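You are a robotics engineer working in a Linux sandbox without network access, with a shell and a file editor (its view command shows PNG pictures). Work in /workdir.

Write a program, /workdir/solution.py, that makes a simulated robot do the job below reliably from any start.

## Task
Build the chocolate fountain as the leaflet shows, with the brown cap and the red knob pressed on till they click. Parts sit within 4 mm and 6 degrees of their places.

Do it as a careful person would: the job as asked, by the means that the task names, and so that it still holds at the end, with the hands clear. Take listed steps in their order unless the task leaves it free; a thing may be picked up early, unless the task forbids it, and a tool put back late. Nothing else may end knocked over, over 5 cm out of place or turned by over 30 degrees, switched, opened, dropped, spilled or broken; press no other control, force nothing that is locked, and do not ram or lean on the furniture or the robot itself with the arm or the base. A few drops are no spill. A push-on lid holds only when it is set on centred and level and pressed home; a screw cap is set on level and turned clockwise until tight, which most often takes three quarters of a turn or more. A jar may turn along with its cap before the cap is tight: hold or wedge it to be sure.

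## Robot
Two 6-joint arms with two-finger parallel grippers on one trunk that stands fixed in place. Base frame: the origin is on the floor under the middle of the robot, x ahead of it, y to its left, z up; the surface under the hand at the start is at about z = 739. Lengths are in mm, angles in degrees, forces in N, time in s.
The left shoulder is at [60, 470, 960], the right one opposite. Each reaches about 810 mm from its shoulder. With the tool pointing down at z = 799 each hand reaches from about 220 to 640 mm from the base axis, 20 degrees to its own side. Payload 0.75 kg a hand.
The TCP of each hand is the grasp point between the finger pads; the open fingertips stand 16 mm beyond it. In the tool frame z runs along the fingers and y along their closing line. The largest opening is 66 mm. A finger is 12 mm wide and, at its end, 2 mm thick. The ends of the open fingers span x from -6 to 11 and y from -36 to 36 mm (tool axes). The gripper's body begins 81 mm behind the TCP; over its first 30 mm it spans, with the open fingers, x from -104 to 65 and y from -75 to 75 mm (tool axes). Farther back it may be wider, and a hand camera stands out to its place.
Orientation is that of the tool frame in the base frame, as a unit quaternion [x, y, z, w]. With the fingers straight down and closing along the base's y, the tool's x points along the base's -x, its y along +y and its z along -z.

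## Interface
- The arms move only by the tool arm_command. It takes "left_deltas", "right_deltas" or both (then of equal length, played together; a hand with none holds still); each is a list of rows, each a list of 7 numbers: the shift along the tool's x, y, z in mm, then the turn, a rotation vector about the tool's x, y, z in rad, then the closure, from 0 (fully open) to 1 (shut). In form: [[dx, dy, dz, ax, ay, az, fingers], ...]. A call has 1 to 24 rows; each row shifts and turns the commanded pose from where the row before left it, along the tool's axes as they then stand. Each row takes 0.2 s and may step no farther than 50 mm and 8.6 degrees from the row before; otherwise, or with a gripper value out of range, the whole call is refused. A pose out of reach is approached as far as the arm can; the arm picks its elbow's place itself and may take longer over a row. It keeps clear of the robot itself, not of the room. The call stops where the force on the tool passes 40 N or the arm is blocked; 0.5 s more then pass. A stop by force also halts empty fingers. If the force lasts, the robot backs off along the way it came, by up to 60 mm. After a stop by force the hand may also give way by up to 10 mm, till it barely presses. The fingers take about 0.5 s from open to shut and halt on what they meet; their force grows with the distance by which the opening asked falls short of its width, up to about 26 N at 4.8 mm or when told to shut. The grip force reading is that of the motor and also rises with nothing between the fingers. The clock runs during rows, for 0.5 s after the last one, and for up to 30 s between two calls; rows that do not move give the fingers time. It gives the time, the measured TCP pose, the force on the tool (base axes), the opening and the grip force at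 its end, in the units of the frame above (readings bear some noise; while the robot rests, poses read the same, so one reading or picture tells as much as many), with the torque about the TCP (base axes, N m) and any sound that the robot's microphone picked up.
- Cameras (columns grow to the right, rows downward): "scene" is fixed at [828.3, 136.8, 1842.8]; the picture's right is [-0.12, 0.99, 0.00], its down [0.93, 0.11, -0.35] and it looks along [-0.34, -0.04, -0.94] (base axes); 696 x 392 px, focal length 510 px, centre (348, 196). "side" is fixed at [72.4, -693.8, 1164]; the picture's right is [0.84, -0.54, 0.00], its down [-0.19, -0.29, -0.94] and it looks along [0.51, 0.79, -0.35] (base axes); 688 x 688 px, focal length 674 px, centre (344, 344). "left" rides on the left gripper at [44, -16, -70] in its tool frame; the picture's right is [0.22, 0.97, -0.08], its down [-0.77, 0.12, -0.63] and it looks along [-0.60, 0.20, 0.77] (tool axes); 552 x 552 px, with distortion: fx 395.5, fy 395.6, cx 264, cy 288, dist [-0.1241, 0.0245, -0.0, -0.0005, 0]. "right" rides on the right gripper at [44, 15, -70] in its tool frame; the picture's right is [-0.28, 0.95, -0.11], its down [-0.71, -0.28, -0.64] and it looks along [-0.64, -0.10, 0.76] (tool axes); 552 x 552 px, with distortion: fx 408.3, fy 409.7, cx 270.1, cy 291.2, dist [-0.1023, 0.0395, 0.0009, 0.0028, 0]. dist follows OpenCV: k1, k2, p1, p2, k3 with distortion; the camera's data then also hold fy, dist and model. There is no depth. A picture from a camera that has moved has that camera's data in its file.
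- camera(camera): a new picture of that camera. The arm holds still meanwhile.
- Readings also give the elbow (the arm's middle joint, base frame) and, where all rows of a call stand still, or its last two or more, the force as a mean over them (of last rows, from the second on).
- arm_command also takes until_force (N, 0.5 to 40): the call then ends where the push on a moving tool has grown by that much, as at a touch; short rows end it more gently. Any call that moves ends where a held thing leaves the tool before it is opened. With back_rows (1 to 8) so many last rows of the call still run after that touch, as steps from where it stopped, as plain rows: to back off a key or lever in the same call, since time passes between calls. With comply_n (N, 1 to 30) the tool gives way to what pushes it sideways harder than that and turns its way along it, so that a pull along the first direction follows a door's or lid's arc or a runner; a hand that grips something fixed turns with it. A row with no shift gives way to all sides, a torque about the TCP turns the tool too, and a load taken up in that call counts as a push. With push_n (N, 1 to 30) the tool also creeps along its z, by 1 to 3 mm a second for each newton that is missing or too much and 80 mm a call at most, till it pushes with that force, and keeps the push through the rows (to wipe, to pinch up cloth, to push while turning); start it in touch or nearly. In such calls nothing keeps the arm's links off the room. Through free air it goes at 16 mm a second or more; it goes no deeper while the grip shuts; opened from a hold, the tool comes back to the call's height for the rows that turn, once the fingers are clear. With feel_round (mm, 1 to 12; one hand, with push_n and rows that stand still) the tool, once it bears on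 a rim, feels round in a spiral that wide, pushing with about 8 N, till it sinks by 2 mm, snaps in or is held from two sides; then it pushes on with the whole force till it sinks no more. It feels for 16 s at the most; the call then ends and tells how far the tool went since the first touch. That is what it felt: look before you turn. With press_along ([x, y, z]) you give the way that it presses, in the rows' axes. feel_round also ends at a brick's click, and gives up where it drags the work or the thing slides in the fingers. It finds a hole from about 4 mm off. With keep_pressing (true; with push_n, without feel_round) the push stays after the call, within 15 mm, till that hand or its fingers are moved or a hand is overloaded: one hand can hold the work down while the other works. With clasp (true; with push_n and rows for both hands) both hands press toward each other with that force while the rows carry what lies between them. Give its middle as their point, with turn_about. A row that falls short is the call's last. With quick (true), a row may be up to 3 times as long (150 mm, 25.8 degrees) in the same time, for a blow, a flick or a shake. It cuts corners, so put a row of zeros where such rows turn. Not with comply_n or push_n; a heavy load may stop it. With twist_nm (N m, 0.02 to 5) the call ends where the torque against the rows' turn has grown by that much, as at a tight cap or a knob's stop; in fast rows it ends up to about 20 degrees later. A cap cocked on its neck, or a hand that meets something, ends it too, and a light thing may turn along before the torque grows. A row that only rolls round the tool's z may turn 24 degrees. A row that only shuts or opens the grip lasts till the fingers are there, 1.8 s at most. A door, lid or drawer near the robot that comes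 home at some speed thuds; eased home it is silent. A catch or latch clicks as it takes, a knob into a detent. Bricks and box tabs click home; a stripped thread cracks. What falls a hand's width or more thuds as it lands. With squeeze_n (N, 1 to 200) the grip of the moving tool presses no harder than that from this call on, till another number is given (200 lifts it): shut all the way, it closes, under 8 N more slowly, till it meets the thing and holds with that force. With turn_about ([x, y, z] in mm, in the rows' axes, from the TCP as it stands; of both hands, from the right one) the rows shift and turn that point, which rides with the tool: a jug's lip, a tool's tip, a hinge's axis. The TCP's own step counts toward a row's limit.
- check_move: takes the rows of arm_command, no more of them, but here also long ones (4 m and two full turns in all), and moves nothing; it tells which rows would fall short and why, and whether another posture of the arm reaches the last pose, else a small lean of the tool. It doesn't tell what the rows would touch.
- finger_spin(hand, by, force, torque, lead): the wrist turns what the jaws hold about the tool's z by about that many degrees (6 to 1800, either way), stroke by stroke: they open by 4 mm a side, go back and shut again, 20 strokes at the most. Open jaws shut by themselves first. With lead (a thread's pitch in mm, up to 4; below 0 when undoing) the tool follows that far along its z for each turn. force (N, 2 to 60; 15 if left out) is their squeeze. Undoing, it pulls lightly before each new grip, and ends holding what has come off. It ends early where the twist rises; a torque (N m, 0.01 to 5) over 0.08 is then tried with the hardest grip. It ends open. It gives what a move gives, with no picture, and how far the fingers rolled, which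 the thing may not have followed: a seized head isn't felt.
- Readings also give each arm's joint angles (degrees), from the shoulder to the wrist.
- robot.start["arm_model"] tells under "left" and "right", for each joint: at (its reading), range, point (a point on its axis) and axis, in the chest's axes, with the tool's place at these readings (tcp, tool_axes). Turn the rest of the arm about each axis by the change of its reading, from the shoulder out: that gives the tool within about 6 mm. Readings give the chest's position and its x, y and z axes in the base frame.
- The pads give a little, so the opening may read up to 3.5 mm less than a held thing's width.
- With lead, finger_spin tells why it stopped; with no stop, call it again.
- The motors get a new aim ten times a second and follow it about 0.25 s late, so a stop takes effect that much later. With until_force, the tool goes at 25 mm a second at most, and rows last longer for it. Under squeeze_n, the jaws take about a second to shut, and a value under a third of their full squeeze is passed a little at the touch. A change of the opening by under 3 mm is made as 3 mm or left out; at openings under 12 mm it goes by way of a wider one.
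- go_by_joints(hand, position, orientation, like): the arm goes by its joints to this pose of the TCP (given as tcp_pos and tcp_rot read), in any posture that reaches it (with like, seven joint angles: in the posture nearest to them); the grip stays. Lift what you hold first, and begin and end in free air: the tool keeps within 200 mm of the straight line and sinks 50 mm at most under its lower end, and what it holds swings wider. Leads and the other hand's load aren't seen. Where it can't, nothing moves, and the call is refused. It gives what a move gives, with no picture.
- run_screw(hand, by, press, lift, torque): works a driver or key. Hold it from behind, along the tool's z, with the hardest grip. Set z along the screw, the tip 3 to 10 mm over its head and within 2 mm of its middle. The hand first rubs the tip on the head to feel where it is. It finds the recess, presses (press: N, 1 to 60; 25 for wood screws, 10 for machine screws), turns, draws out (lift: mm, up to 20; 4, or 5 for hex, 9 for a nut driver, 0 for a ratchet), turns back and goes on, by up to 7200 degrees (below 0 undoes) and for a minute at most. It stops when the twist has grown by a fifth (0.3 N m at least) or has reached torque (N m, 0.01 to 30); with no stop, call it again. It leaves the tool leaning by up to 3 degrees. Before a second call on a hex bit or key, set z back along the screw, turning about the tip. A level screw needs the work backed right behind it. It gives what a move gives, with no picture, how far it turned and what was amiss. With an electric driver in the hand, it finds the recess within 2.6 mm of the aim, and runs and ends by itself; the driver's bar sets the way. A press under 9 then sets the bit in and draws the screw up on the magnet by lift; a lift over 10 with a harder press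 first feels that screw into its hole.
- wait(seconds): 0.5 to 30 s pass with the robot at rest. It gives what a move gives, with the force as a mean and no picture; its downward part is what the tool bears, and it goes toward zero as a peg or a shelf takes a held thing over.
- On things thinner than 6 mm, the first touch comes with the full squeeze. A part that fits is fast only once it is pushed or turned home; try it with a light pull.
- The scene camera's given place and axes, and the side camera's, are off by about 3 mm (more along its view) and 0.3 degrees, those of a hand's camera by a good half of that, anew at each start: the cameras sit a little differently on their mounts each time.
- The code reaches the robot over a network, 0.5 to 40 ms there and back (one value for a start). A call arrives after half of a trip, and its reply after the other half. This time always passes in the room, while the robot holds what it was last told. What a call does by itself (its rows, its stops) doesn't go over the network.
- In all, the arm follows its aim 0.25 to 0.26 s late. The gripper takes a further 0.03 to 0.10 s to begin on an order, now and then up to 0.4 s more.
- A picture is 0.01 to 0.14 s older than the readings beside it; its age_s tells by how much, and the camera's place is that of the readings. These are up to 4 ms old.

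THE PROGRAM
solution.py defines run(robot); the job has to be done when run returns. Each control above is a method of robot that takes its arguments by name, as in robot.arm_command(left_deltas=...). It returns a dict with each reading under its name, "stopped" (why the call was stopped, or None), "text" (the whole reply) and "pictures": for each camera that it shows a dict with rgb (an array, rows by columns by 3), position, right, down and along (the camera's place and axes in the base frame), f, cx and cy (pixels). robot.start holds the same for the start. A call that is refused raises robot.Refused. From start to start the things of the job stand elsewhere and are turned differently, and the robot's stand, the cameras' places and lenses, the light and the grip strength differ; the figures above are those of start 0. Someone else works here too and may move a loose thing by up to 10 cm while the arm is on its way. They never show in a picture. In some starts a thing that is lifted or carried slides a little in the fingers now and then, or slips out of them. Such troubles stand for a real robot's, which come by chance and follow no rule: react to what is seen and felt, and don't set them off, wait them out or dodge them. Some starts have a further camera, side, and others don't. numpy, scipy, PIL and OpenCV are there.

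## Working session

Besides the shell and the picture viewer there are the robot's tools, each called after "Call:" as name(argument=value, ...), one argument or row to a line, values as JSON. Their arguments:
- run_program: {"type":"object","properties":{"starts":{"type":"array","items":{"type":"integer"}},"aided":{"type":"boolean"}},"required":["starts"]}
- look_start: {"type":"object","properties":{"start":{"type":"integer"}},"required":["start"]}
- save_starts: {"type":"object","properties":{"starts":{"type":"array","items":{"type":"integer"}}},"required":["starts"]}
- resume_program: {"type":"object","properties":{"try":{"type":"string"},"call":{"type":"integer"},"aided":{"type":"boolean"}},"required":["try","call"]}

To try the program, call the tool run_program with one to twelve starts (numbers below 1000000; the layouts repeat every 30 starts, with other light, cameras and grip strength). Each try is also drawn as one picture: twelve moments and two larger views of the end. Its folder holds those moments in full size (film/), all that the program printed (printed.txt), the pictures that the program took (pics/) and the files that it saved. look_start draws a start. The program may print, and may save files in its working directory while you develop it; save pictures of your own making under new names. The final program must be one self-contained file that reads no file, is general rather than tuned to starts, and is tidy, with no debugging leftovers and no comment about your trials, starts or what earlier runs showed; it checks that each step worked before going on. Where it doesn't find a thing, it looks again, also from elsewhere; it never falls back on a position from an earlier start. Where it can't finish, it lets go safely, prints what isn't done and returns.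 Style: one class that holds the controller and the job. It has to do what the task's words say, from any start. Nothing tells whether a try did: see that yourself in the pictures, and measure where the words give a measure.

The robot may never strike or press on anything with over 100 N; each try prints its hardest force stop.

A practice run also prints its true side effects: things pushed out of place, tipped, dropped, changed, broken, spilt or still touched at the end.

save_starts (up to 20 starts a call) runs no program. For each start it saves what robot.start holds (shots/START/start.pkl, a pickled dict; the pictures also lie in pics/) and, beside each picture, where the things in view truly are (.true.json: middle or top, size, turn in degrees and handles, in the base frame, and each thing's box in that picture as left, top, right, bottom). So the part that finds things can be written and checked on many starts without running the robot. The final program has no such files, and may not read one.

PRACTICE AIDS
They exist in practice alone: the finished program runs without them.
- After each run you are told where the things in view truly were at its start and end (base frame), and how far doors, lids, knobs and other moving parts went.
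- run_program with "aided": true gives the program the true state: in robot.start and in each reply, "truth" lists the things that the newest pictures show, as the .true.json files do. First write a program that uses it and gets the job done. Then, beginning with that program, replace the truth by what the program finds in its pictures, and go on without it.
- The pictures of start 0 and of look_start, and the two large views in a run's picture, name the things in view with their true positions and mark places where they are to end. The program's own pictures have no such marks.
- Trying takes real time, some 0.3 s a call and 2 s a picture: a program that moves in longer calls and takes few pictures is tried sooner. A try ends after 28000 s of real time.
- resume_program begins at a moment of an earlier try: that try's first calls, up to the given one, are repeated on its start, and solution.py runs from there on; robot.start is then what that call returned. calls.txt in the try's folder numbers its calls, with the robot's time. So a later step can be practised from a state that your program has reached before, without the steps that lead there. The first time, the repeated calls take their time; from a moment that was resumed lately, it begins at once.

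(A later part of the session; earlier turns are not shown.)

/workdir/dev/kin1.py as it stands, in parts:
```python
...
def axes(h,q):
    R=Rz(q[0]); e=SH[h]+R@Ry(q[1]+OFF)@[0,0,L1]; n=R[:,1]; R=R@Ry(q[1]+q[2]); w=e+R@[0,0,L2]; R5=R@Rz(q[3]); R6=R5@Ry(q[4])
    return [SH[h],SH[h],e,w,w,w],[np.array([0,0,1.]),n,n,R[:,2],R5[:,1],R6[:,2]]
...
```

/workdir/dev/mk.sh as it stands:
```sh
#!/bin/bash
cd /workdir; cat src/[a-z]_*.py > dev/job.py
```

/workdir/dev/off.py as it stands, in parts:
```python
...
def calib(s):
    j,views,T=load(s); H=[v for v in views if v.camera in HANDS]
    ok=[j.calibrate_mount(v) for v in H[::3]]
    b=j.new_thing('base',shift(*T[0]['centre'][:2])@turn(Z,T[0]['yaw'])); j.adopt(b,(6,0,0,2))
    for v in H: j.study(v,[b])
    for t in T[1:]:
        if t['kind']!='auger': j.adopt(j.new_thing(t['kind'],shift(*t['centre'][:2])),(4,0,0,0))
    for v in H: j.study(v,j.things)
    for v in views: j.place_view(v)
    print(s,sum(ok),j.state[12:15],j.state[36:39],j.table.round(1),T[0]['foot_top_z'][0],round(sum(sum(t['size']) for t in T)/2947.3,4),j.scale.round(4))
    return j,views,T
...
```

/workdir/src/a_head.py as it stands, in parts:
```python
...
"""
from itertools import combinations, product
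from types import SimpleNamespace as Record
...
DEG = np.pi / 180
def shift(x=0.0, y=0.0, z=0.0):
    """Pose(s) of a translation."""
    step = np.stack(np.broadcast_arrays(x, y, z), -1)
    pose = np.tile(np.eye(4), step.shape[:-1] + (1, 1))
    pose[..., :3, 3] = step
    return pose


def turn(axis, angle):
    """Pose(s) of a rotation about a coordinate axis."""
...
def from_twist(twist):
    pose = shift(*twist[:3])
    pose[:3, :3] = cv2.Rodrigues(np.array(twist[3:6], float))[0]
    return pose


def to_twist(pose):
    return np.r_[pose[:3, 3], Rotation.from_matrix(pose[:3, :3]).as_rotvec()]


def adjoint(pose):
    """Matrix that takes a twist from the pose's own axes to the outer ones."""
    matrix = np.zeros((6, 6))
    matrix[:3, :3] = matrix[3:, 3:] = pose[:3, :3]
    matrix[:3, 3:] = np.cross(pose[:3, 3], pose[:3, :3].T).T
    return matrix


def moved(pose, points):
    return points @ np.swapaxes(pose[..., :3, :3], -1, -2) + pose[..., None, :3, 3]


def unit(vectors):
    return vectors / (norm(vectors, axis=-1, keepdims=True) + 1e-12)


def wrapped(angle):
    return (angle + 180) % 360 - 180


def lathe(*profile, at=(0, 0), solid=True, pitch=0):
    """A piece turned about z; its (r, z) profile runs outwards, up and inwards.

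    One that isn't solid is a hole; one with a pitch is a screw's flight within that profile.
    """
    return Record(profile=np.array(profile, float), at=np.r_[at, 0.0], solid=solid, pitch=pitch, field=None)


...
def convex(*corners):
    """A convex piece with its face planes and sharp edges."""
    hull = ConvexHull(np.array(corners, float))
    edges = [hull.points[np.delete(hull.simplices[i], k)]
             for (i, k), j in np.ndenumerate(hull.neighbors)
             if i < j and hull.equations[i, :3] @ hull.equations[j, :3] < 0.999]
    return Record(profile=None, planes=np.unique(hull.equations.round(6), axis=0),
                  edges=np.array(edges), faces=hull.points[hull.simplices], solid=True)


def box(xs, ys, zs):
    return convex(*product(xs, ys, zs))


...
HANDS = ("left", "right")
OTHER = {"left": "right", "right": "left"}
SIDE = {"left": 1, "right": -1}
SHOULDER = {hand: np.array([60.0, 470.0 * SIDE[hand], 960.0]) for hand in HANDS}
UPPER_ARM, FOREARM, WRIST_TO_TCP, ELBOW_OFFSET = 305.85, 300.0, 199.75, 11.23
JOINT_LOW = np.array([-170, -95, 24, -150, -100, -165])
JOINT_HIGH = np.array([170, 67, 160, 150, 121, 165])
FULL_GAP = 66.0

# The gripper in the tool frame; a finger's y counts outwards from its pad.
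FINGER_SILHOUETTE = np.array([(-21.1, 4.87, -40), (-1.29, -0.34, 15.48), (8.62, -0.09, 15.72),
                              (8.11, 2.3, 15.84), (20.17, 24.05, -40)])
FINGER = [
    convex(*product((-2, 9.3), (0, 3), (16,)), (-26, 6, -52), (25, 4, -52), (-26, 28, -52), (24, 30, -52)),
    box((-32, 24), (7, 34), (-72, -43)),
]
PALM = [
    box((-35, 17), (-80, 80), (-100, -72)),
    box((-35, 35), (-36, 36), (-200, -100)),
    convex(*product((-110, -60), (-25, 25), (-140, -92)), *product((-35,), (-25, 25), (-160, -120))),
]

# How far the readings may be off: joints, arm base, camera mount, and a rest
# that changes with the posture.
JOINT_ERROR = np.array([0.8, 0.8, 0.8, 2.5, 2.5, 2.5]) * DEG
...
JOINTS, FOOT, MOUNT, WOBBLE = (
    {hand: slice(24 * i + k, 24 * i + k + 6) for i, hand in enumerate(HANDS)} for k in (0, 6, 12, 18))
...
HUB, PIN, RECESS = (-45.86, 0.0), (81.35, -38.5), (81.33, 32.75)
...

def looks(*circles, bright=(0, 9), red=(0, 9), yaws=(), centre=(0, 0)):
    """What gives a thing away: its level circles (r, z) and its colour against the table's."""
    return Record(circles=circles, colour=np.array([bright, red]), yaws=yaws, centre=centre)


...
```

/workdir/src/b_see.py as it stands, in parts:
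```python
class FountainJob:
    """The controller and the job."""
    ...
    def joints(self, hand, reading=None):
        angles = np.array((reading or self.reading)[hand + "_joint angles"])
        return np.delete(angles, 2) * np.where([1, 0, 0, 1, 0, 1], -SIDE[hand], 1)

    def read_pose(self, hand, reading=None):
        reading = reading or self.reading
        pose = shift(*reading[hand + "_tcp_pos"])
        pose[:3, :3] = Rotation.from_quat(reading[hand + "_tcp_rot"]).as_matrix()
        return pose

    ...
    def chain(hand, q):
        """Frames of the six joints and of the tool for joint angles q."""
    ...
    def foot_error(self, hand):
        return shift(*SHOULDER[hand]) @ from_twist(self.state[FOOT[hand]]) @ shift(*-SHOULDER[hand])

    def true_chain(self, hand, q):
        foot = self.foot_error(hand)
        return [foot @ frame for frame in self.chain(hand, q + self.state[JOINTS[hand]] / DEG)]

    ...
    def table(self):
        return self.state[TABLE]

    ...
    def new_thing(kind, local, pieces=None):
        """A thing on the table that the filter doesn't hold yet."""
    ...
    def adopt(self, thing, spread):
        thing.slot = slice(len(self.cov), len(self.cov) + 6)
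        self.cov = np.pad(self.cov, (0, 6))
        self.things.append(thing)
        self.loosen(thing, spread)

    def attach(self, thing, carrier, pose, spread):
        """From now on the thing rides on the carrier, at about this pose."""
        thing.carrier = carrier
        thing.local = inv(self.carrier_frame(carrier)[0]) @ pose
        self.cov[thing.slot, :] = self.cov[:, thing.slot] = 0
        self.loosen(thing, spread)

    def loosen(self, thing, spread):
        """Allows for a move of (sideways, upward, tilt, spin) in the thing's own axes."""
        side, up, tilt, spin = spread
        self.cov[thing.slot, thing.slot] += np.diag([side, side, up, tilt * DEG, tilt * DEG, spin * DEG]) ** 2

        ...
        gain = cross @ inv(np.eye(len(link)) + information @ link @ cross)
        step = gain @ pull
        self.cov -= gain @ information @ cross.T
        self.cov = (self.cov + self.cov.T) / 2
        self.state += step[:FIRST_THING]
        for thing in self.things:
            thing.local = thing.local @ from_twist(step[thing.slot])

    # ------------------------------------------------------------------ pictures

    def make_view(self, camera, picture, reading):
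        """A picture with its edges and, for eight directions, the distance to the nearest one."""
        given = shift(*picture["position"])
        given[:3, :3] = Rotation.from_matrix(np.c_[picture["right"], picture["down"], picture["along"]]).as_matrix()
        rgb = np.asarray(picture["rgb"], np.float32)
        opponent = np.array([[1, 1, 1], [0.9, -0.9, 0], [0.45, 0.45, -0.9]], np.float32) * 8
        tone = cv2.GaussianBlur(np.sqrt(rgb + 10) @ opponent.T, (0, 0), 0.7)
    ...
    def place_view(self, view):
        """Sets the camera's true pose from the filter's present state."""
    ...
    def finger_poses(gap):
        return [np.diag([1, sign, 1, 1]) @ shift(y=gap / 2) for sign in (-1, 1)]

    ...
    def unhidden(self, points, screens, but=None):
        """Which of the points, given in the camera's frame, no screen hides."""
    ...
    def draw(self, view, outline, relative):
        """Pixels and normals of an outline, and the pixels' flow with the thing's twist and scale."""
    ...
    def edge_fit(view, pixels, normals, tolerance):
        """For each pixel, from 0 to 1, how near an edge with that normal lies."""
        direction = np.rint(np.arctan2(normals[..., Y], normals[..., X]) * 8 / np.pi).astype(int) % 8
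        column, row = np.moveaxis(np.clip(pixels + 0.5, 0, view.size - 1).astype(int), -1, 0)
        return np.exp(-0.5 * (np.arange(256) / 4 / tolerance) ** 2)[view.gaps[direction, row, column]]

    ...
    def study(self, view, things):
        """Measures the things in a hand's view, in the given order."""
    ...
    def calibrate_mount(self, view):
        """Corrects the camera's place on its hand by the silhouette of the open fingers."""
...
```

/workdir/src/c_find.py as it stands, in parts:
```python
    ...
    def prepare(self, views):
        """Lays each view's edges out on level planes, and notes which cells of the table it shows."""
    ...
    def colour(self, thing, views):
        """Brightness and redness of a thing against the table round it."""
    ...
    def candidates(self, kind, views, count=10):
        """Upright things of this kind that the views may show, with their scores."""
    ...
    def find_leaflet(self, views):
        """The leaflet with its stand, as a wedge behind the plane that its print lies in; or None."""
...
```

```bash
cd /workdir && python3 - <<'EOF'
p='src/a_head.py'; s=open(p).read()
a=s.index('def looks(')
s=s[:a]+'''def looks(*circles, bright=(0.35, 9), red=(0, 1.35), yaws=(), centre=(0, 0)):
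    """What gives a thing away: its level circles (r, z) and its colour against the table's."""
    return Record(circles=circles, colour=np.array([bright, red]), yaws=yaws, centre=centre)


GRID_CORNER, GRID_SHAPE = np.array([150.0, -700.0]), (390, 740)  # the table in cells of 2 mm
LOOKS = {
    "base": looks((65.3, 57.2), (61.5, 61.3), (13, 87), yaws=range(0, 360, 5), centre=HUB),
    "basin": looks((82.6, 32.8), (79.6, 32.8), (15.13, 3.8)),
    "block": looks((33.7, 57.1), (14.3, 57.1), (13, 70), (13, 90), (13, 105), (13, 120),
                   red=(1.05, 2), yaws=range(0, 90, 6)),
    "large tier": looks((63.3, 0), (23.55, 28), (19.6, 28)),
    "tube": looks((25.9, 4.8), (17.9, 131), (15, 131)),
    "cup": looks((20, 0), (20, 67.4), (17, 67.4)),
    "seal": looks((24.06, 9.7), (15.1, 9.7), (24.06, 0), red=(1.7, 9)),
    "knob": looks((15.3, 0), (15.3, 14.5), (13.6, 16.45), red=(1.7, 9)),
    "medium tier": looks((50.8, 0), (23.55, 28), (19.6, 28)),
    "small tier": looks((39.3, 0), (23.55, 28), (19.6, 28)),
    "long spacer": looks((23.5, 32.8), (19, 32.8), (23.5, 0), bright=(0, 0.62)),
    "short spacer": looks((23.5, 24.05), (19, 24.05), (23.5, 0), bright=(0, 0.62)),
    "guide": looks((17.5, 8.4), (9.1, 28.9), (4.5, 28.9), bright=(0.95, 9)),
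    "cap": looks((10.45, 0), (10.45, 15.9), (6.75, 20.25), bright=(0, 0.65), red=(1.2, 2.4)),
    "crown": looks((27.9, 25), (24.9, 25), (19.2, 9.9), (23.8, 0)),
}

# Where each hand looks over the table from: x, y on its own side, and the tool's outward tilt.
SURVEY = [(220, 330, 0), (220, 140, 0), (350, 130, 0), (470, 170, 12), (360, 320, 0),
          (500, 350, 12), (500, 530, 12), (370, 520, 0), (230, 510, 0)]
SURVEY_HEIGHT, PARKED = 1010.0, (260, 440, 0)


def step(kind, width, grip, seat, host="tube", mouth=131.0, lead=0.0, drop=0.0, at=HUB, pad=8.0, click=False):
    """One step of the leaflet.

    The part is taken where it is `width` wide, at its height `grip`, by the pads' point at tool
    z `pad`. Its height `lead` meets the `host` at that one's height `mouth`, and its foot ends at
    the base's point `at` and height `seat`. It may slide the last `drop` by itself.
    """
    return Record(kind=kind, width=width, grip=grip, seat=seat, host=host, mouth=mouth, lead=lead,
                  drop=drop, at=at, pad=pad, click=click)


STEPS = [
    step("basin", 3, 24, 61.3, "base", 88.5, drop=3),
    step("seal", 48, 6, 65.1, "base", 88.5, drop=10, pad=12),
    step("tube", 35.8, 95, 74.8, "base", 88.5, pad=4),
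    step("long spacer", 47, 25, 79.6, drop=50, pad=10),
    step("large tier", 47, 25, 98.2, lead=14.4, drop=35, pad=12),
    step("short spacer", 47, 15, 126.2, drop=20),
    step("medium tier", 47, 25, 135.8, lead=14.4, drop=10, pad=12),
    step("short spacer", 47, 15, 163.8, drop=10),
    step("small tier", 47, 25, 173.3, lead=14.4, drop=3, pad=12),
    step("crown", 52, 17, 201.3),
    step("auger", 7.7, 158, 77, lead=14, drop=20),
    step("guide", 18.2, 22, 200.2, "auger", 168.6, drop=28, pad=11),
    step("cap", 20.9, 12, 232, "auger", 168.6, drop=8, pad=11, click=True),
    step("cup", 40, 48, 9.4, "base", 22.35, drop=3, at=RECESS),
    step("knob", 30.6, 10, 22.6, "base", 32.2, at=PIN, pad=11, click=True),
]
STEP_OF = {entry.kind: entry for entry in STEPS}


class Stuck(Exception):
    """A move or a step can't be done as planned."""
'''
s=s.replace('JOINT_LOW = np.array([-170, -95, 24,','JOINT_LOW = np.array([-170, -95, 28,')
s=s.replace('''
# How far the readings''','''CAMERA_BODY = box((-23, 23), (-23, 23), (-30, 2))
ROBOT_SHELF = box((-200, 175), (-700, 700), (780, 905))

# How far the readings''')
open(p,'w').write(s)
p='src/b_see.py'; s=open(p).read()
s=s.replace('''for hand in HANDS}

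    # ----------------------------------------------------------------''','''for hand in HANDS}
        self.command = {hand: self.read_pose(hand) for hand in HANDS}
        self.closure = dict.fromkeys(HANDS, 0.0)
        self.mounts = {}
        self.parts = []
        self.clicks = 0

    # ----------------------------------------------------------------''')
open(p,'w').write(s)
EOF
cat >> src/c_find.py <<'EOF'

    def find(self, kind, views, but=None):
        """The best candidate of this kind on a place that no other thing takes, or None."""
        found = []
        others = [(thing, inv(self.pose(thing))) for thing in self.things if thing is not but]
        for thing in self.candidates(kind, views):
            if thing.score < 0.45:
                continue
            inside = (turn(Z, np.arange(0, 360, 15))[:, None, :3, X] * np.linspace(0, thing.radius - 4, 20)[:, None])
            inside = moved(self.pose(thing), np.vstack([inside.reshape(-1, 3) + (0, 0, z) for z in (3, 8, 20)]))
            if all(self.distance(other, moved(inverse, inside)).min() > 0.5 for other, inverse in others):
                colour, (low, high) = self.colour(thing, views), LOOKS[kind].colour.T
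                thing.score -= np.nan_to_num(np.abs(colour - np.clip(colour, low, high)).sum(), nan=0.2)
                found.append(thing)
        return max((thing for thing in found if thing.score > 0.45), key=lambda thing: thing.score, default=None)

    def thing(self, kind):
        return next(thing for thing in self.things if thing.kind == kind)

    def picture(self, camera):
        return self.make_view(camera, self.robot.camera(camera=camera)["pictures"][camera], self.reading)

    def study_all(self, views):
        for view in views:
            self.study(view, [thing for thing in self.things if thing.kind in LOOKS])
        self.prepare(views)

    def find_base(self, overviews, views):
        """Takes as the base the first candidate that the hands' views bear out."""
        state, cov = self.state, self.cov
        for source in overviews + views:
            self.state, self.cov, self.things = state, cov, []
            self.prepare([source])
            base = max(self.candidates("base", [source], 4), key=lambda thing: thing.score, default=None)
            if base is None or base.score < 0.4:
                continue
            self.state = state.copy()
            for spread in ((15, 0, 0, 3), (8, 0, 0, 2)):
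                self.cov, self.things, matches = cov.copy(), [], []
                self.adopt(base, spread)
                self.prepare(views)
                outlines = [self.outline(view, base, inv(view.pose) @ self.pose(base), view.screens) for view in views]
                for i in np.argsort([-outline.share if outline else 0 for outline in outlines]):
                    matches += filter(None, self.study(views[i], [base]))
            if len(matches) > 2 and np.mean([match.score for match in matches]) > 0.55:
                return
        raise Stuck("the base is not to be seen")

    def map_table(self, overviews, views):
        """Finds every thing of the job, and calibrates the arms on them. Gives the kinds not found."""
        for view in views[::3]:
            self.calibrate_mount(view)
        self.find_base(overviews, views)
        self.prepare(views)
        missing = []
        for kind in list(LOOKS)[1:]:
            for _ in range(max(1, sum(entry.kind == kind for entry in STEPS))):
                thing = self.find(kind, views)
                if thing:
                    self.adopt(thing, (4, 0, 0, 4 * (kind == "block")))
                else:
                    missing.append(kind)
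            if kind == "knob":
                self.study_all(views)
                leaflet = self.find_leaflet(views)
                if leaflet:
                    self.adopt(leaflet, (0, 0, 0, 0))
                else:
                    missing.append("leaflet")
        self.study_all(views)
        return missing

    def find_spin(self, thing, views):
        """Turns the auger about its axis till its flight fits the views."""
        merits, spins = np.zeros(24), turn(Z, np.arange(24) * 15)
        for view in views:
            self.place_view(view)
            screens = self.screens(view)
            for i, relative in enumerate(inv(view.pose) @ self.pose(thing) @ spins):
                outline = self.outline(view, thing, relative, screens)
                if outline:
                    merits[i] += self.edge_fit(view, *self.draw(view, outline, relative)[:2], 2.0).sum()
        thing.local = thing.local @ spins[merits.argmax()]

    def survey(self):
        """Looks over the whole table, if need be a second time from other places."""
        for hand in HANDS:
            self.mounts[hand] = inv(self.read_pose(hand)) @ self.picture(hand).given
        for hand in sorted(HANDS, key=lambda hand: -SIDE[hand] * self.tool(hand)[Y, 3]):
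            self.park(hand)
        overviews = [self.picture(camera) for camera in ("scene", "side") if camera in self.robot.start["pictures"]]
        views, state, cov = [], self.state, self.cov
        for ahead, aside in ((0, 0), (45, 60)):
            for hand in HANDS:
                for x, y, tilt in SURVEY:
                    self.travel(hand, self.overhead(hand, x + ahead, y + aside, tilt + ahead / 5))
                    views.append(self.picture(hand))
            self.state, self.cov, self.things = state.copy(), cov.copy(), []
            try:
                missing = self.map_table(overviews, views)
            except Stuck:
                self.state, self.cov, self.things, missing = state, cov, [], ["base"]
            if not missing:
                break
        else:
            raise Stuck("not found: " + ", ".join(missing))
        auger = self.new_thing("auger", self.thing("block").local @ shift(z=6))
        self.find_spin(auger, views)
        self.adopt(auger, (1, 0.3, 1, 10))
        free = list(self.things)
        for entry in STEPS:
            self.parts.append(free.pop([thing.kind for thing in free].index(entry.kind)))
EOF
cat > src/d_plan.py <<'EOF'

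    # ------------------------------------------------------- reach and clearance

    def solve(self, hand, poses, roll=0.0):
        """Joint readings that put the tool at the true poses, the forearm's roll nearest to the given one."""
        poses = inv(self.foot_error(hand)) @ poses
        x, y, z = np.moveaxis(poses[..., :3, 3] - WRIST_TO_TCP * poses[..., :3, Z] - SHOULDER[hand], -1, 0)
        bend = np.arccos(np.clip((x * x + y * y + z * z - UPPER_ARM ** 2 - FOREARM ** 2)
                                 / (2 * UPPER_ARM * FOREARM), -1, 1))
        lean = np.arctan2(np.hypot(x, y), z) - np.arctan2(FOREARM * np.sin(bend), UPPER_ARM + FOREARM * np.cos(bend))
        waist, lean, bend = np.arctan2(y, x) / DEG, lean / DEG, bend / DEG
        rest = turn(Y, -lean - bend) @ turn(Z, -waist) @ poses
        roll = roll + (np.arctan2(rest[..., Y, Z], rest[..., X, Z]) / DEG - roll + 90) % 180 - 90
        rest = turn(Z, -roll) @ rest
        pitch = np.arctan2(rest[..., X, Z], rest[..., Z, Z]) / DEG
        spin = np.arctan2(rest[..., Y, X], rest[..., Y, Y]) / DEG
        q = np.stack([waist, lean - ELBOW_OFFSET, bend + ELBOW_OFFSET, roll, pitch, spin], -1)
        return q - self.state[JOINTS[hand]] / DEG

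    @staticmethod
    def strain(q):
        """Cost of postures near the joints' limits or a straight wrist; infinite beyond the limits."""
        room = np.minimum(q - JOINT_LOW, JOINT_HIGH - q) / (10, 5, 20, 60, 10, 15)
        cost = (np.clip(1 - room, 0, 1) ** 2).sum(-1) + 6 * np.clip(1 - np.abs(q[..., 4]) / 22, 0, 1) ** 2
        return np.where((room > 0).all(-1), cost + (q[..., 3] / 130) ** 2 + (q[..., 5] / 300) ** 2, np.inf)

    @staticmethod
    def piece_distance(piece, points):
        if piece.profile is None:
            return (points @ piece.planes[:, :3].T + piece.planes[:, 3]).max(-1)
        if piece.field is None:
            section = piece.profile if piece.profile[-1, 0] else np.vstack([piece.profile, piece.profile[0] * (0, 1)])
            image = np.ones((560, 300), np.uint8)
            cv2.fillPoly(image, [np.rint(2 * section + (0, 100)).astype(np.int32)], 0)
            piece.field = cv2.distanceTransform(image, cv2.DIST_L2, 5) / 2
        x, y, z = np.moveaxis(points - piece.at, -1, 0)
        rows, columns = np.clip(2 * z + 100.5, 0, 559), np.minimum(2 * np.sqrt(x * x + y * y) + 0.5, 299)
        return piece.field[rows.astype(int), columns.astype(int)]

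    def distance(self, thing, points):
        """Distance from a thing of points in its own frame; right up to 45 mm."""
        return self.scale * np.min([self.piece_distance(piece, points / self.scale)
                                    for piece in thing.pieces if piece.solid], axis=0)

    @staticmethod
    def skin(piece, spacing):
        """Points spread over a piece's surface."""
        if not hasattr(piece, "skin"):
            if piece.profile is None:
                shares = np.array([(a, b, 30 - a - b) for a in range(31) for b in range(31 - a)]) / 30
                corners, points = piece.faces.reshape(-1, 3), (shares @ piece.faces).reshape(-1, 3)
                points = np.vstack([np.linspace(*np.swapaxes(piece.edges, 0, 1), 30).reshape(-1, 3), points])
            else:
                section = np.linspace(piece.profile[:-1], piece.profile[1:], 12).reshape(-1, 2)
                points = np.swapaxes(moved(turn(Z, np.arange(0, 360, 6)), np.insert(section, 1, 0, 1)), 0, 1)
                corners, points = np.empty((0, 3)), points.reshape(-1, 3) + piece.at
            kept = np.unique(np.rint(points / spacing), axis=0, return_index=True)[1]
            piece.skin = np.vstack([np.unique(corners, axis=0), points[kept]])
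        return piece.skin

    def held(self, hand):
        return next((thing for thing in self.things if thing.carrier == hand), None)

    def arm_pieces(self, hand, frames, gap):
        """The arm from its elbow on, as (piece, poses); the fingers come first."""
        tool = frames[-1]
        pieces = [(piece, tool @ finger) for piece in FINGER for finger in self.finger_poses(gap)]
        return pieces + [(piece, tool) for piece in PALM] + [
            (CAMERA_BODY, tool @ self.mounts[hand]), (FOREARM_BODY, frames[3])]

    def clearance(self, hand, q, gap, skip=None, close=False, other=None):
        """Least distance, up to 40, of the arm and its load from all else, for rows q of joint angles.

        With close, the fingertips are at work and may come nearer. The other arm counts in the
        postures given as other, by default in its present one.
        """
        frames = self.true_chain(hand, q)
        bodies = [(self.skin(piece, 5 if i < 2 else 14), poses)
                  for i, (piece, poses) in enumerate(self.arm_pieces(hand, frames, gap))]
        load = self.held(hand)
        if load and load is not skip:
            bodies += [(self.skin(piece, 8) * self.scale, frames[-1] @ load.local) for piece in load.pieces]
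        solids = [(ROBOT_SHELF, np.eye(4))]
        solids += [(piece, self.pose(thing) @ np.diag([self.scale] * 3 + [1])) for thing in self.things
                   if thing is not skip and thing is not load for piece in thing.pieces if piece.solid]
        for posture in [self.joints(OTHER[hand])] if other is None else other:
            solids += self.arm_pieces(OTHER[hand], self.true_chain(OTHER[hand], posture), FULL_GAP)
        least = np.full(len(q), 40.0)
        middles = [(points.min(0) + points.max(0)) / 2 for points, _ in bodies]
        radii = np.array([norm(points - middle, axis=1).max() for (points, _), middle in zip(bodies, middles)])
        middles = np.array([moved(poses, middle[None])[:, 0] for (_, poses), middle in zip(bodies, middles)])
        for i, (points, poses) in enumerate(bodies):
            above = (poses[:, Z, :3] @ points.T).min(1) + poses[:, Z, 3] - self.table
            least = np.minimum(least, np.where(close & (i < 2) & (above > 0), 40, above))
        for piece, pose in solids:
            inverse = inv(pose)
            local = moved(inverse, middles.reshape(-1, 3)).reshape(middles.shape)
            gaps = norm(local - np.clip(local, *piece.extent), axis=-1) - radii[:, None]
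            for i in np.flatnonzero((gaps < least).any(1)):
                (points, poses), near = bodies[i], (gaps[i] < least) & (least > 0)
                if near.any():
                    apart = self.piece_distance(piece, moved(inverse @ poses[near], points)).min(1)
                    least[near] = np.minimum(least[near], apart * (2.5 if close and i < 2 else 1))
        return least

    def overhead(self, hand, x, y, tilt):
        """Joints for the tool high over the table, y counting to the hand's own side."""
        heading = np.arctan2(y * SIDE[hand] - SHOULDER[hand][Y], x - SHOULDER[hand][X]) / DEG / 2
        return self.solve(hand, shift(x, y * SIDE[hand], SURVEY_HEIGHT) @ turn(Z, heading) @ turn(Y, 180 - tilt))

    def route(self, hand, goal, gap):
        """Joint angles, closely spaced, on a free way to the goal, and the distance gone at each."""
        start, ways = self.joints(hand), []
        detours = product(((0.5,), (0,), (1,), (0, 1), (0.25, 0.75), (0, 0.5, 1)), (0, 35, 80, 150, 240), (0, 60, 150))
        for shares, up, back in [((), 0, 0), *detours]:
            stops = [start + share * (goal - start) for share in shares]
            stops = [self.solve(hand, shift(-back * np.cos(q[0] * DEG), -back * np.sin(q[0] * DEG), up)
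                                @ self.true_chain(hand, q)[-1], q[3]) for q in stops]
            stops = np.array([start, *np.clip(np.reshape(stops, (-1, 6)), JOINT_LOW, JOINT_HIGH), goal])
            lengths = norm(np.diff(stops, axis=0) * (9, 9, 7, 3.5, 4, 3), axis=1) + 1e-3
            ways.append((np.r_[0, np.cumsum(lengths)], stops))
        best = (-np.inf,)
        for gone, stops in sorted(ways, key=lambda way: way[0][-1]):
            along = np.linspace(0, gone[-1], int(gone[-1] / 14) + 3)
            path = np.transpose([np.interp(along, gone, angles) for angles in stops.T])
            room = self.clearance(hand, path, gap)
            wanted = np.minimum(28, np.minimum(room[0] + 0.15 * along, room[-1] + 0.15 * along[::-1]))
            best = max(best, (((room + 1) / np.maximum(wanted, 1)).min(), path, along), key=lambda way: way[0])
            if best[0] >= 1:
                break
        if best[0] < 0.4:
            raise Stuck(f"no free way for the {hand} hand")
        return best[1:]

    def grips(self, part):
        """Poses of the tool in the part's frame to hold it by, and what each costs."""
        entry = STEP_OF[part.kind]
        to_pad = shift(-3.5, 0, -entry.pad)
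        if part.kind == "basin":
            tilts, sides = np.array(list(product(range(-40, 41, 10), (-1, 1)))).T
            rims = shift(0, sides * BASIN_RIM[0] * self.scale, entry.grip * self.scale) @ turn(X, -sides * BASIN_RIM[1])
            return rims @ turn(Y, 180 - tilts) @ to_pad, (tilts / 30) ** 2
        tilts = np.arange(-60, 96, 7.5)
        grips = turn(Y, 180 - tilts) @ to_pad
        floor = 17.5 if "tier" in part.kind else 0
        lowest = moved(grips, FINGER_SILHOUETTE[1:3])[..., Z].min(1)
        heights = np.maximum(entry.grip * self.scale, floor * self.scale + 1.5 - lowest)
        return shift(z=heights) @ grips, ((tilts - 15) / 45) ** 2

    def stances(self, hand, part, grips, pose, rise, drop, gap):
        """For each grip, the cheapest way to have the part at the pose or up to `drop` over it.

        The hand must be able to move it up from there to `rise`, and to back off with open fingers.
        """
        headings = np.arange(-180, 180, 10 if len(grips) > 1 else 5)
        heights = [z for z in (0, 3, 6, 10, 15, 20, 28, 35, 50) if z <= drop]
        heights = np.r_[heights, np.linspace(heights[-1], rise, int((rise - heights[-1]) / 30) + 2)[1:]]
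        tools = shift(z=heights) @ (pose @ turn(Z, headings) @ grips[:, None]).reshape(-1, 1, 4, 4)
        roll = self.solve(hand, tools[:, :1])[..., 3]

        def costs_at(poses, rolls, wanted):
            q = self.solve(hand, poses, rolls)
            costs = np.where(wanted & (np.abs(q[..., 3] - rolls) < 50), self.strain(q), np.inf)
            costs[np.isinf(costs[:, -1])] = np.inf
            able = np.isfinite(costs)
            room = self.clearance(hand, q[able], gap, part, close=True, other=())
            costs[able] += np.where(room < 3, np.inf, 3 * np.clip(1 - (room - 3) / 15, 0, 1) ** 2)
            return costs

        column = np.maximum.accumulate(costs_at(tools, roll, True)[:, ::-1], axis=1)[:, ::-1]
        column += np.where(heights <= drop, heights / 10, np.inf)
        level, rows = column.argmin(1), np.arange(len(column))
        tools, costs = tools[rows, level], column[rows, level]
        costs += 0.3 * costs_at(tools[:, None] @ shift(z=[-20, -STANDOFF]), roll, np.isfinite(costs)[:, None]).max(1)
        best = costs.reshape(len(grips), -1).argmin(1) + np.arange(len(grips)) * len(headings)
        return [Record(hand=hand, grip=grip, cost=costs[i], tool=tools[i], roll=roll[i, 0], drop=heights[level[i]],
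                       heading=headings[i % len(headings)], rise=rise, gap=gap) for grip, i in zip(grips, best)]

    def take_stances(self, hand, part, grips, pose):
        gap = min(FULL_GAP, STEP_OF[part.kind].width + 26)
        return self.stances(hand, part, grips, pose, 75 if part.kind == "auger" else 35, 0, gap)

    def put_stances(self, hand, part, grips, site):
        gap = min(FULL_GAP, STEP_OF[part.kind].width + 14)
        rise = self.entry(site)[Z] + HOVER + site.lead * self.scale - self.seat(site)[Z]
        return self.stances(hand, part, grips, shift(*self.seat(site)), rise, site.drop, gap)

    def seat(self, site):
        """Where the part's foot is to end."""
        return moved(self.pose(self.thing("base")), np.array([[*site.at, site.seat]]) * self.scale)[0]

    def entry(self, site):
        """Where the part's foot is as it meets its host."""
        mouth = np.array([[*(site.at if site.host == "base" else (0, 0)), site.mouth]])
        return moved(self.pose(self.thing(site.host)), mouth * self.scale)[0] - (0, 0, site.lead * self.scale)

    def plan(self, part, site):
        """The stance in which to take the part, and the site to which that hand brings it."""
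        grips, costs = self.grips(part)
        options = [(cost + take.cost + put.cost, take, site) for hand in HANDS for cost, take, put in
                   zip(costs, self.take_stances(hand, part, grips, self.pose(part)),
                       self.put_stances(hand, part, grips, site))]
        cost, take, site = min(options, key=lambda option: option[0])
        if np.isinf(cost):
            raise Stuck("no hand can bring it to its place")
        return take, site

    def viewpoints(self, hand, targets, across=None, other=None):
        """Joints from which the hand's camera shows the target points, the best first.

        With across, a direction, it prefers to look square to that.
        """
        middle, mount = targets.mean(0), self.mounts[hand]
        heading, tilt, distance = np.array(list(product(range(-120, 121, 15), range(0, 76, 15),
                                                        (165, 200, 250, 320, 400)))).T
        sight = unit(mount[:3, Z] - 0.22 * mount[:3, Y])
        tools = (shift(*middle) @ turn(Z, heading) @ turn(Y, 180 - tilt)
                 @ shift(*-(mount[:3, 3] + distance[:, None] * sight).T))
        q = self.solve(hand, tools)
        costs = 0.4 * self.strain(q) + distance / 120 + ((tilt - 45) / 50) ** 2
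        if across is not None:
            costs += 2 * (unit((tools[:, :3, :3] @ sight)[:, :2]) @ unit(across[:2])) ** 2
        able = np.flatnonzero(np.isfinite(costs))
        able = able[self.clearance(hand, q[able], FULL_GAP, other=other) > 28]
        able = able[np.argsort(costs[able])[:30]]
        for i in able:
            view = Record(camera=hand, reading=self.reading, pose=tools[i] @ mount)
            costs[i] -= 5 * self.unhidden(moved(inv(view.pose), targets), self.screens(view)).mean()
        return q[able[np.argsort(costs[able])]]
EOF
cat > src/e_move.py <<'EOF'

    # -------------------------------------------------------------------- moving

    def follow(self, hand, poses, **options):
        """Commands the poses, as the arm reads them, one a row. False if the arm was stopped."""
        rows, reached, last = [], [], self.command[hand]
        for pose in poses:
            twist = to_twist(inv(last) @ pose)
            count = int(max(norm(twist[:3]) / 49, norm(twist[3:]) / (8.4 * DEG))) + 1
            for target in [last @ from_twist(twist * (i + 1) / count) for i in range(count)]:
                rows.append([*to_twist(inv(last) @ target).tolist(), self.closure[hand]])
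                reached.append(last := target)
        for first in range(0, len(rows), 24):
            self.reading = self.robot.arm_command(**{hand + "_deltas": rows[first:first + 24]}, **options)
            self.clicks += "click" in self.reading["text"]
            if self.reading["stopped"] or "out of reach" in self.reading["text"]:
                self.command[hand] = self.read_pose(hand)
                return False
            self.command[hand] = reached[first:first + 24][-1]
        return True

    def gap(self, hand):
        return self.reading[hand + "_finger_gap"]

    def set_gap(self, hand, gap, **options):
        self.closure[hand] = float(1 - gap / FULL_GAP)
        self.follow(hand, [self.command[hand]] * 2, **options)

    def travel(self, hand, goal, gap=None):
        """Takes the arm to the joint angles by a free way; empty fingers open to the gap meanwhile."""
        load = self.held(hand)
        if gap is not None:
            self.closure[hand] = float(1 - gap / FULL_GAP)
        for _ in range(3):
            path, along = self.route(hand, goal, max(self.gap(hand), gap or 0))
            shares = np.linspace(0, 1, int(along[-1] / (32 if load else 48)) + 3)[1:]
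            eased = along[-1] * (shares - 0.6 * np.sin(2 * np.pi * shares) / (2 * np.pi))
            q = np.transpose([np.interp(eased, along, angles) for angles in path.T])
            done = self.follow(hand, shift(z=SAG) @ self.chain(hand, q)[-1])
            self.check_hold(hand)
            miss = to_twist(inv(self.read_pose(hand)) @ self.chain(hand, goal)[-1])
            if norm(miss[:3]) < 30 and norm(miss[3:]) < 5 * DEG:
                return
            if done:
                self.command[hand] = self.read_pose(hand)
        raise Stuck(f"the {hand} hand doesn't get to its goal")

    def park(self, hand):
        goal = self.overhead(hand, *PARKED)
        if np.abs(goal - self.joints(hand)).max() > 4:
            self.travel(hand, goal, None if self.held(hand) else FULL_GAP)

    def nudge(self, hand, step, rotation=(0, 0, 0), about=None, pace=12.0):
        """Shifts the command and turns it about a point, all in the base's axes."""
        command = self.command[hand]
        pivot = shift(*command[:3, 3] + (0 if about is None else about - self.tool(hand)[:3, 3]))
        count = int(max(norm(step) / pace, norm(rotation) / (3 * DEG))) + 1
        return self.follow(hand, [pivot @ from_twist(np.r_[step, rotation] * (i + 1) / count) @ inv(pivot) @ command
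                                  for i in range(count)])

    def error(self, hand, goal, point):
        """Shift and rotation that the tool's point still lacks to the goal pose, and where it is."""
        tool = self.tool(hand)
        here, there = moved(np.array([tool, goal]), np.array([point], float))[:, 0]
        return there - here, to_twist(goal @ inv(tool))[3:], here

    def reach(self, hand, goal, tolerance, tries=6, point=(3.5, 0, 12)):
        """Moves straight to a true pose nearby, working off what sag and friction leave."""
        for _ in range(tries):
            step, rotation, here = self.error(hand, goal, point)
            if norm(step) < tolerance and norm(rotation) < max(1.0, tolerance / 2) * DEG:
                return True
            self.nudge(hand, step, rotation, here)
        return norm(self.error(hand, goal, point)[0]) < 2 * tolerance
EOF
cat > src/f_job.py <<'EOF'

    # ------------------------------------------------------------ handling parts

    def look(self, hand, *things):
        """Takes a picture and measures the things in it, after the base as a landmark."""
        base = self.thing("base")
        order = [base] + [thing for thing in things if thing is not base]
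        matches = dict(zip(map(id, order), self.study(self.picture(hand), order)))
        return [matches[id(thing)] for thing in things]

    def check_hold(self, hand):
        """Raises Stuck if the fingers have lost the part."""
        part = self.held(hand)
        if part and self.gap(hand) < 0.6 * STEP_OF[part.kind].width - 2.5:
            self.attach(part, None, self.pose(part), (10, 10, 5, 0))
            raise Stuck("it is not between the fingers")

    def take(self, part, stance):
        hand = stance.hand
        self.park(OTHER[hand])
        grip = inv(self.pose(part)) @ stance.tool
        self.travel(hand, self.solve(hand, stance.tool @ shift(z=-STANDOFF), stance.roll), stance.gap)
        for back, tolerance in ((22, 3.0), (6, 2.0)):
            self.loosen(part, (1, 0, 0, 0))
            match, = self.look(hand, part)
            if match and not match.good and back > 10:
                raise Stuck("it is not where it was")
            self.reach(hand, self.pose(part) @ grip @ shift(z=-back), tolerance, 2)
        self.reach(hand, self.pose(part) @ grip, 1.0)
        pose = self.pose(part)
        self.set_gap(hand, 0, squeeze_n=200)
        self.attach(part, hand, pose, (1.5, 1, 2.5, 10 * (part.kind == "auger")))
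        self.check_hold(hand)
        self.look(hand, part)
        self.reach(hand, shift(z=stance.rise) @ self.tool(hand), 8, 2)
        self.check_hold(hand)
        self.slacken(part, 1, 3)
        self.look(hand, part)

    def slacken(self, part, slide, swing):
        """Allows for a held part's sliding and swinging between the pads."""
        to_part = adjoint(inv(part.local) @ shift(3.5, 0, 10))
        spread = np.r_[slide, slide / 4, slide, np.array([0.4, 1, 0.4]) * swing * DEG]
        if part.kind == "basin":
            spread[3] = swing * DEG
        if part.kind != "auger":
            to_part[5] = 0
        self.cov[part.slot, part.slot] += to_part @ np.diag(spread ** 2) @ to_part.T

    @staticmethod
    def grip_on(part):
        """The tool's pose in a held part's frame, that frame turned about its axis to face the tool's way."""
        grip = inv(part.local)
        return turn(Z, np.arctan2(grip[X, Y], grip[Y, Y]) / DEG) @ grip

    def watch(self, hand, targets, across=None, other=None):
        """Brings the hand's camera to bear on the target points. False if it can't."""
        for q in self.viewpoints(hand, targets, across, other)[:4]:
            with suppress(Stuck):
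                self.travel(hand, q, FULL_GAP)
                return True
        return False

    def aim(self, part, site, heading):
        """What the held part lacks sideways and in tilt, where its lead is, and its foot's height."""
        entry, seat, height = self.entry(site), self.seat(site), self.pose(part)[Z, 3]
        foot = entry + (seat - entry) * np.clip((entry[Z] - height) / max(entry[Z] - seat[Z], 60), 0, 1)
        goal = shift(*foot[:2], height) @ turn(Z, heading) @ self.grip_on(part)
        lead = moved(part.local, np.array([[0, 0, site.lead * self.scale]]))[0]
        return *self.error(part.carrier, goal, lead), height

    def sink(self, part, site, heading, height, stride, tolerance=None, patience=8.0):
        """Lowers the held part's foot to the height, steering it along the host's axis. False if it is blocked.

        With a tolerance it stays over that height till it is so well centred.
        """
        hand, slack = part.carrier, 0.0
        for _ in range(40):
            step, rotation, lead, foot = self.aim(part, site, heading)
            left = foot - height
            if left < 0.5:
                return True
            step[Z] = -np.clip(left, 1.3, stride)
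            if tolerance and norm(step[:2]) > tolerance:
                step[Z] = -np.clip(left / 4, 0.7, stride)
            self.nudge(hand, step * (0.8, 0.8, 1), 0.5 * rotation, lead)
            self.check_hold(hand)
            slack = max(0.0, slack - step[Z] - (foot - self.pose(part)[Z, 3]))
            if patience and slack > patience:
                return False
        return False

    def put(self, part, site):
        hand, observer = part.carrier, OTHER[part.carrier]
        host = self.thing(site.host)
        stance, = self.put_stances(hand, part, self.grip_on(part)[None], site)
        if np.isinf(stance.cost):
            raise Stuck("it can't be set in as it is held")
        postures = self.solve(hand, np.array([shift(z=stance.rise - stance.drop) @ stance.tool, stance.tool,
                                              stance.tool @ shift(z=-STANDOFF)]), stance.roll)
        self.travel(hand, postures[0])
        self.slacken(part, 1, 2)
        self.look(hand, part, host)
        rim = turn(Z, np.arange(0, 360, 30))[:, :3, X] * min(part.radius + 2, 26)
        entry = self.entry(site)
        targets = np.vstack([rim + entry + (0, 0, z) for z in (-8, 0, 8)])
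        across = entry - (self.tool(hand) @ self.mounts[hand])[:3, 3]
        cameras = [observer, hand] if self.watch(observer, targets, across, postures) else [hand]
        for above, stride in ((10, 8), (4, 2.5)):
            for camera in cameras:
                self.look(camera, part, host)
            self.sink(part, site, stance.heading, self.entry(site)[Z] + above, stride, above / 5, None)
        for camera in cameras:
            self.look(camera, part, host)
        self.sink(part, site, stance.heading, self.entry(site)[Z] + 0.5, 1.5, 0.5, None)
        end = self.seat(site)[Z] + stance.drop
        done = self.sink(part, site, stance.heading, max(end, self.entry(site)[Z] - 6), 2.5)
        done = done and self.sink(part, site, stance.heading, end, 8)
        self.slacken(part, 0.5, 1)
        for camera in cameras:
            self.look(camera, part, host)
        if not done:
            raise Stuck("it is blocked")
        pose = self.pose(part)
        self.set_gap(hand, stance.gap)
        pose[:3, 3] = self.seat(site)
        self.attach(part, self.thing("base"), pose, (1.5, 3, 1.5, 20 * (part.kind == "auger")))
        self.reach(hand, self.tool(hand) @ shift(z=-STANDOFF), 10, 2)
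        if site.host != "base":
            self.loosen(host, (0.3, 0, 0.3, 0))
        for camera in cameras:
            self.look(camera, part, host)

    def run(self):
        self.survey()
        for part, entry in zip(self.parts, STEPS):
            stance, site = self.plan(part, entry)
            self.take(part, stance)
            self.put(part, site)


def run(robot):
    FountainJob(robot).run()
EOF
python3 - <<'EOF'
p='/workdir/src/a_head.py'; s=open(p).read()
s=s.replace('from itertools','from contextlib import suppress\nfrom itertools')
s=s.replace('''    return Record(profile=np.array(profile, float), at=np.r_[at, 0.0], solid=solid, pitch=pitch, field=None)''','''    profile, at = np.array(profile, float), np.r_[at, 0.0]
    (_, low), (radius, high) = profile.min(0), profile.max(0)
    return Record(profile=profile, at=at, solid=solid, pitch=pitch, field=None,
                  extent=at + [(-radius, -radius, low), (radius, radius, high)])''')
s=s.replace('''faces=hull.points[hull.simplices], solid=True)''','''faces=hull.points[hull.simplices], solid=True,
                  extent=np.array([hull.min_bound, hull.max_bound]))''')
s=s.replace('ROBOT_SHELF =','FOREARM_BODY = box((-34, 34), (-34, 34), (-240, 30))\nROBOT_SHELF =')
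s=s.replace('FULL_GAP = 66.0\n','FULL_GAP = 66.0\nSAG = 7.0  # the tool comes to rest about this far under its command\nSTANDOFF = 55.0  # from here an open hand goes straight in, and to here it backs off\nHOVER = 22.0  # a part is brought this high over its host\nBASIN_RIM = [79.0, 20.0]\n')
open(p,'w').write(s)
EOF
dev/mk.sh; cat > dev/t6.py <<'EOF'
from off import *
for s in map(int,sys.argv[1:]):
    j,views,T=load(s); H=[v for v in views if v.camera in HANDS]; t0=time.time()
    j.reading=H[-1].reading
    for v in H: j.mounts[v.camera]=inv(j.read_pose(v.camera,v.reading))@v.given
    miss=j.map_table(views[:-18],H)
    E=[min(norm(t.local[:2,3]-x['centre'][:2]) for x in T if x['kind']==t.kind.replace('block','auger')) for t in j.things if t.kind!='leaflet']
    print(s,miss,'err',np.max(E).round(1),'minscore',min(t.score for t in j.things if t.kind!='leaflet').round(2),j.table.round(1),T[0]['foot_top_z'][0],j.thing('leaflet').pieces[0].extent.ravel()[[1,5]],round(time.time()-t0,1))
    a=j.new_thing('auger',j.thing('block').local@shift(z=6)); j.find_spin(a,H); j.adopt(a,(1,.3,1,10)); print('  spin',wrapped(np.degrees(np.arctan2(a.local[1,0],a.local[0,0]))-T[11]['yaw']).round())
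    j.robot=None; pickle.dump(j,open(f'tmp/map{s}.pkl','wb'))
EOF
export OMP_NUM_THREADS=1; python3 dev/t6.py 0 1 2 5 9 > tmp/o1 2>&1 & python3 dev/t6.py 12 16 21 26 28; wait; cat tmp/o1
```

```text
12 [] err 7.4 minscore 0.59 737.4 737.0 [-449.26  305.49] 14.1
  spin 79.0
16 [] err 4.3 minscore 0.64 731.5 733.0 [-426.89  290.29] 15.4
  spin 70.0
21 [] err 9.4 minscore 0.65 734.3 732.0 [-435.19  295.93] 16.5
  spin 74.0
26 [] err 148.9 minscore 0.59 740.1 742.0 [-1165.21   792.34] 15.6
  spin 65.0
28 [] err 5.4 minscore 0.61 744.7 746.0 [-434.65  295.56] 13.7
  spin 100.0
0 [] err 4.0 minscore 0.56 737.3 739.0 [-445.89  303.2 ] 14.2
  spin 73.0
1 [] err 4.6 minscore 0.61 742.9 745.0 [-415.88  282.8 ] 15.7
  spin 93.0
2 [] err 1120.0 minscore 0.49 743.0 744.0 [-1090.31   741.41] 15.8
  spin 75.0
5 ['block'] err 3.4 minscore 0.61 734.7 734.0 [-410.87  279.39] 15.0
Traceback (most recent call last):
  File "/workdir/dev/t6.py", line 9, in <module>
    a=j.new_thing('auger',j.thing('block').local@shift(z=6)); j.find_spin(a,H); j.adopt(a,(1,.3,1,10)); print('  spin',wrapped(np.degrees(np.arctan2(a.local[1,0],a.local[0,0]))-T[11]['yaw']).round())
                          ~~~~~~~^^^^^^^^^
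  File "/workdir/dev/job.py", line 853, in thing
    return next(thing for thing in self.things if thing.kind == kind)
StopIteration
```

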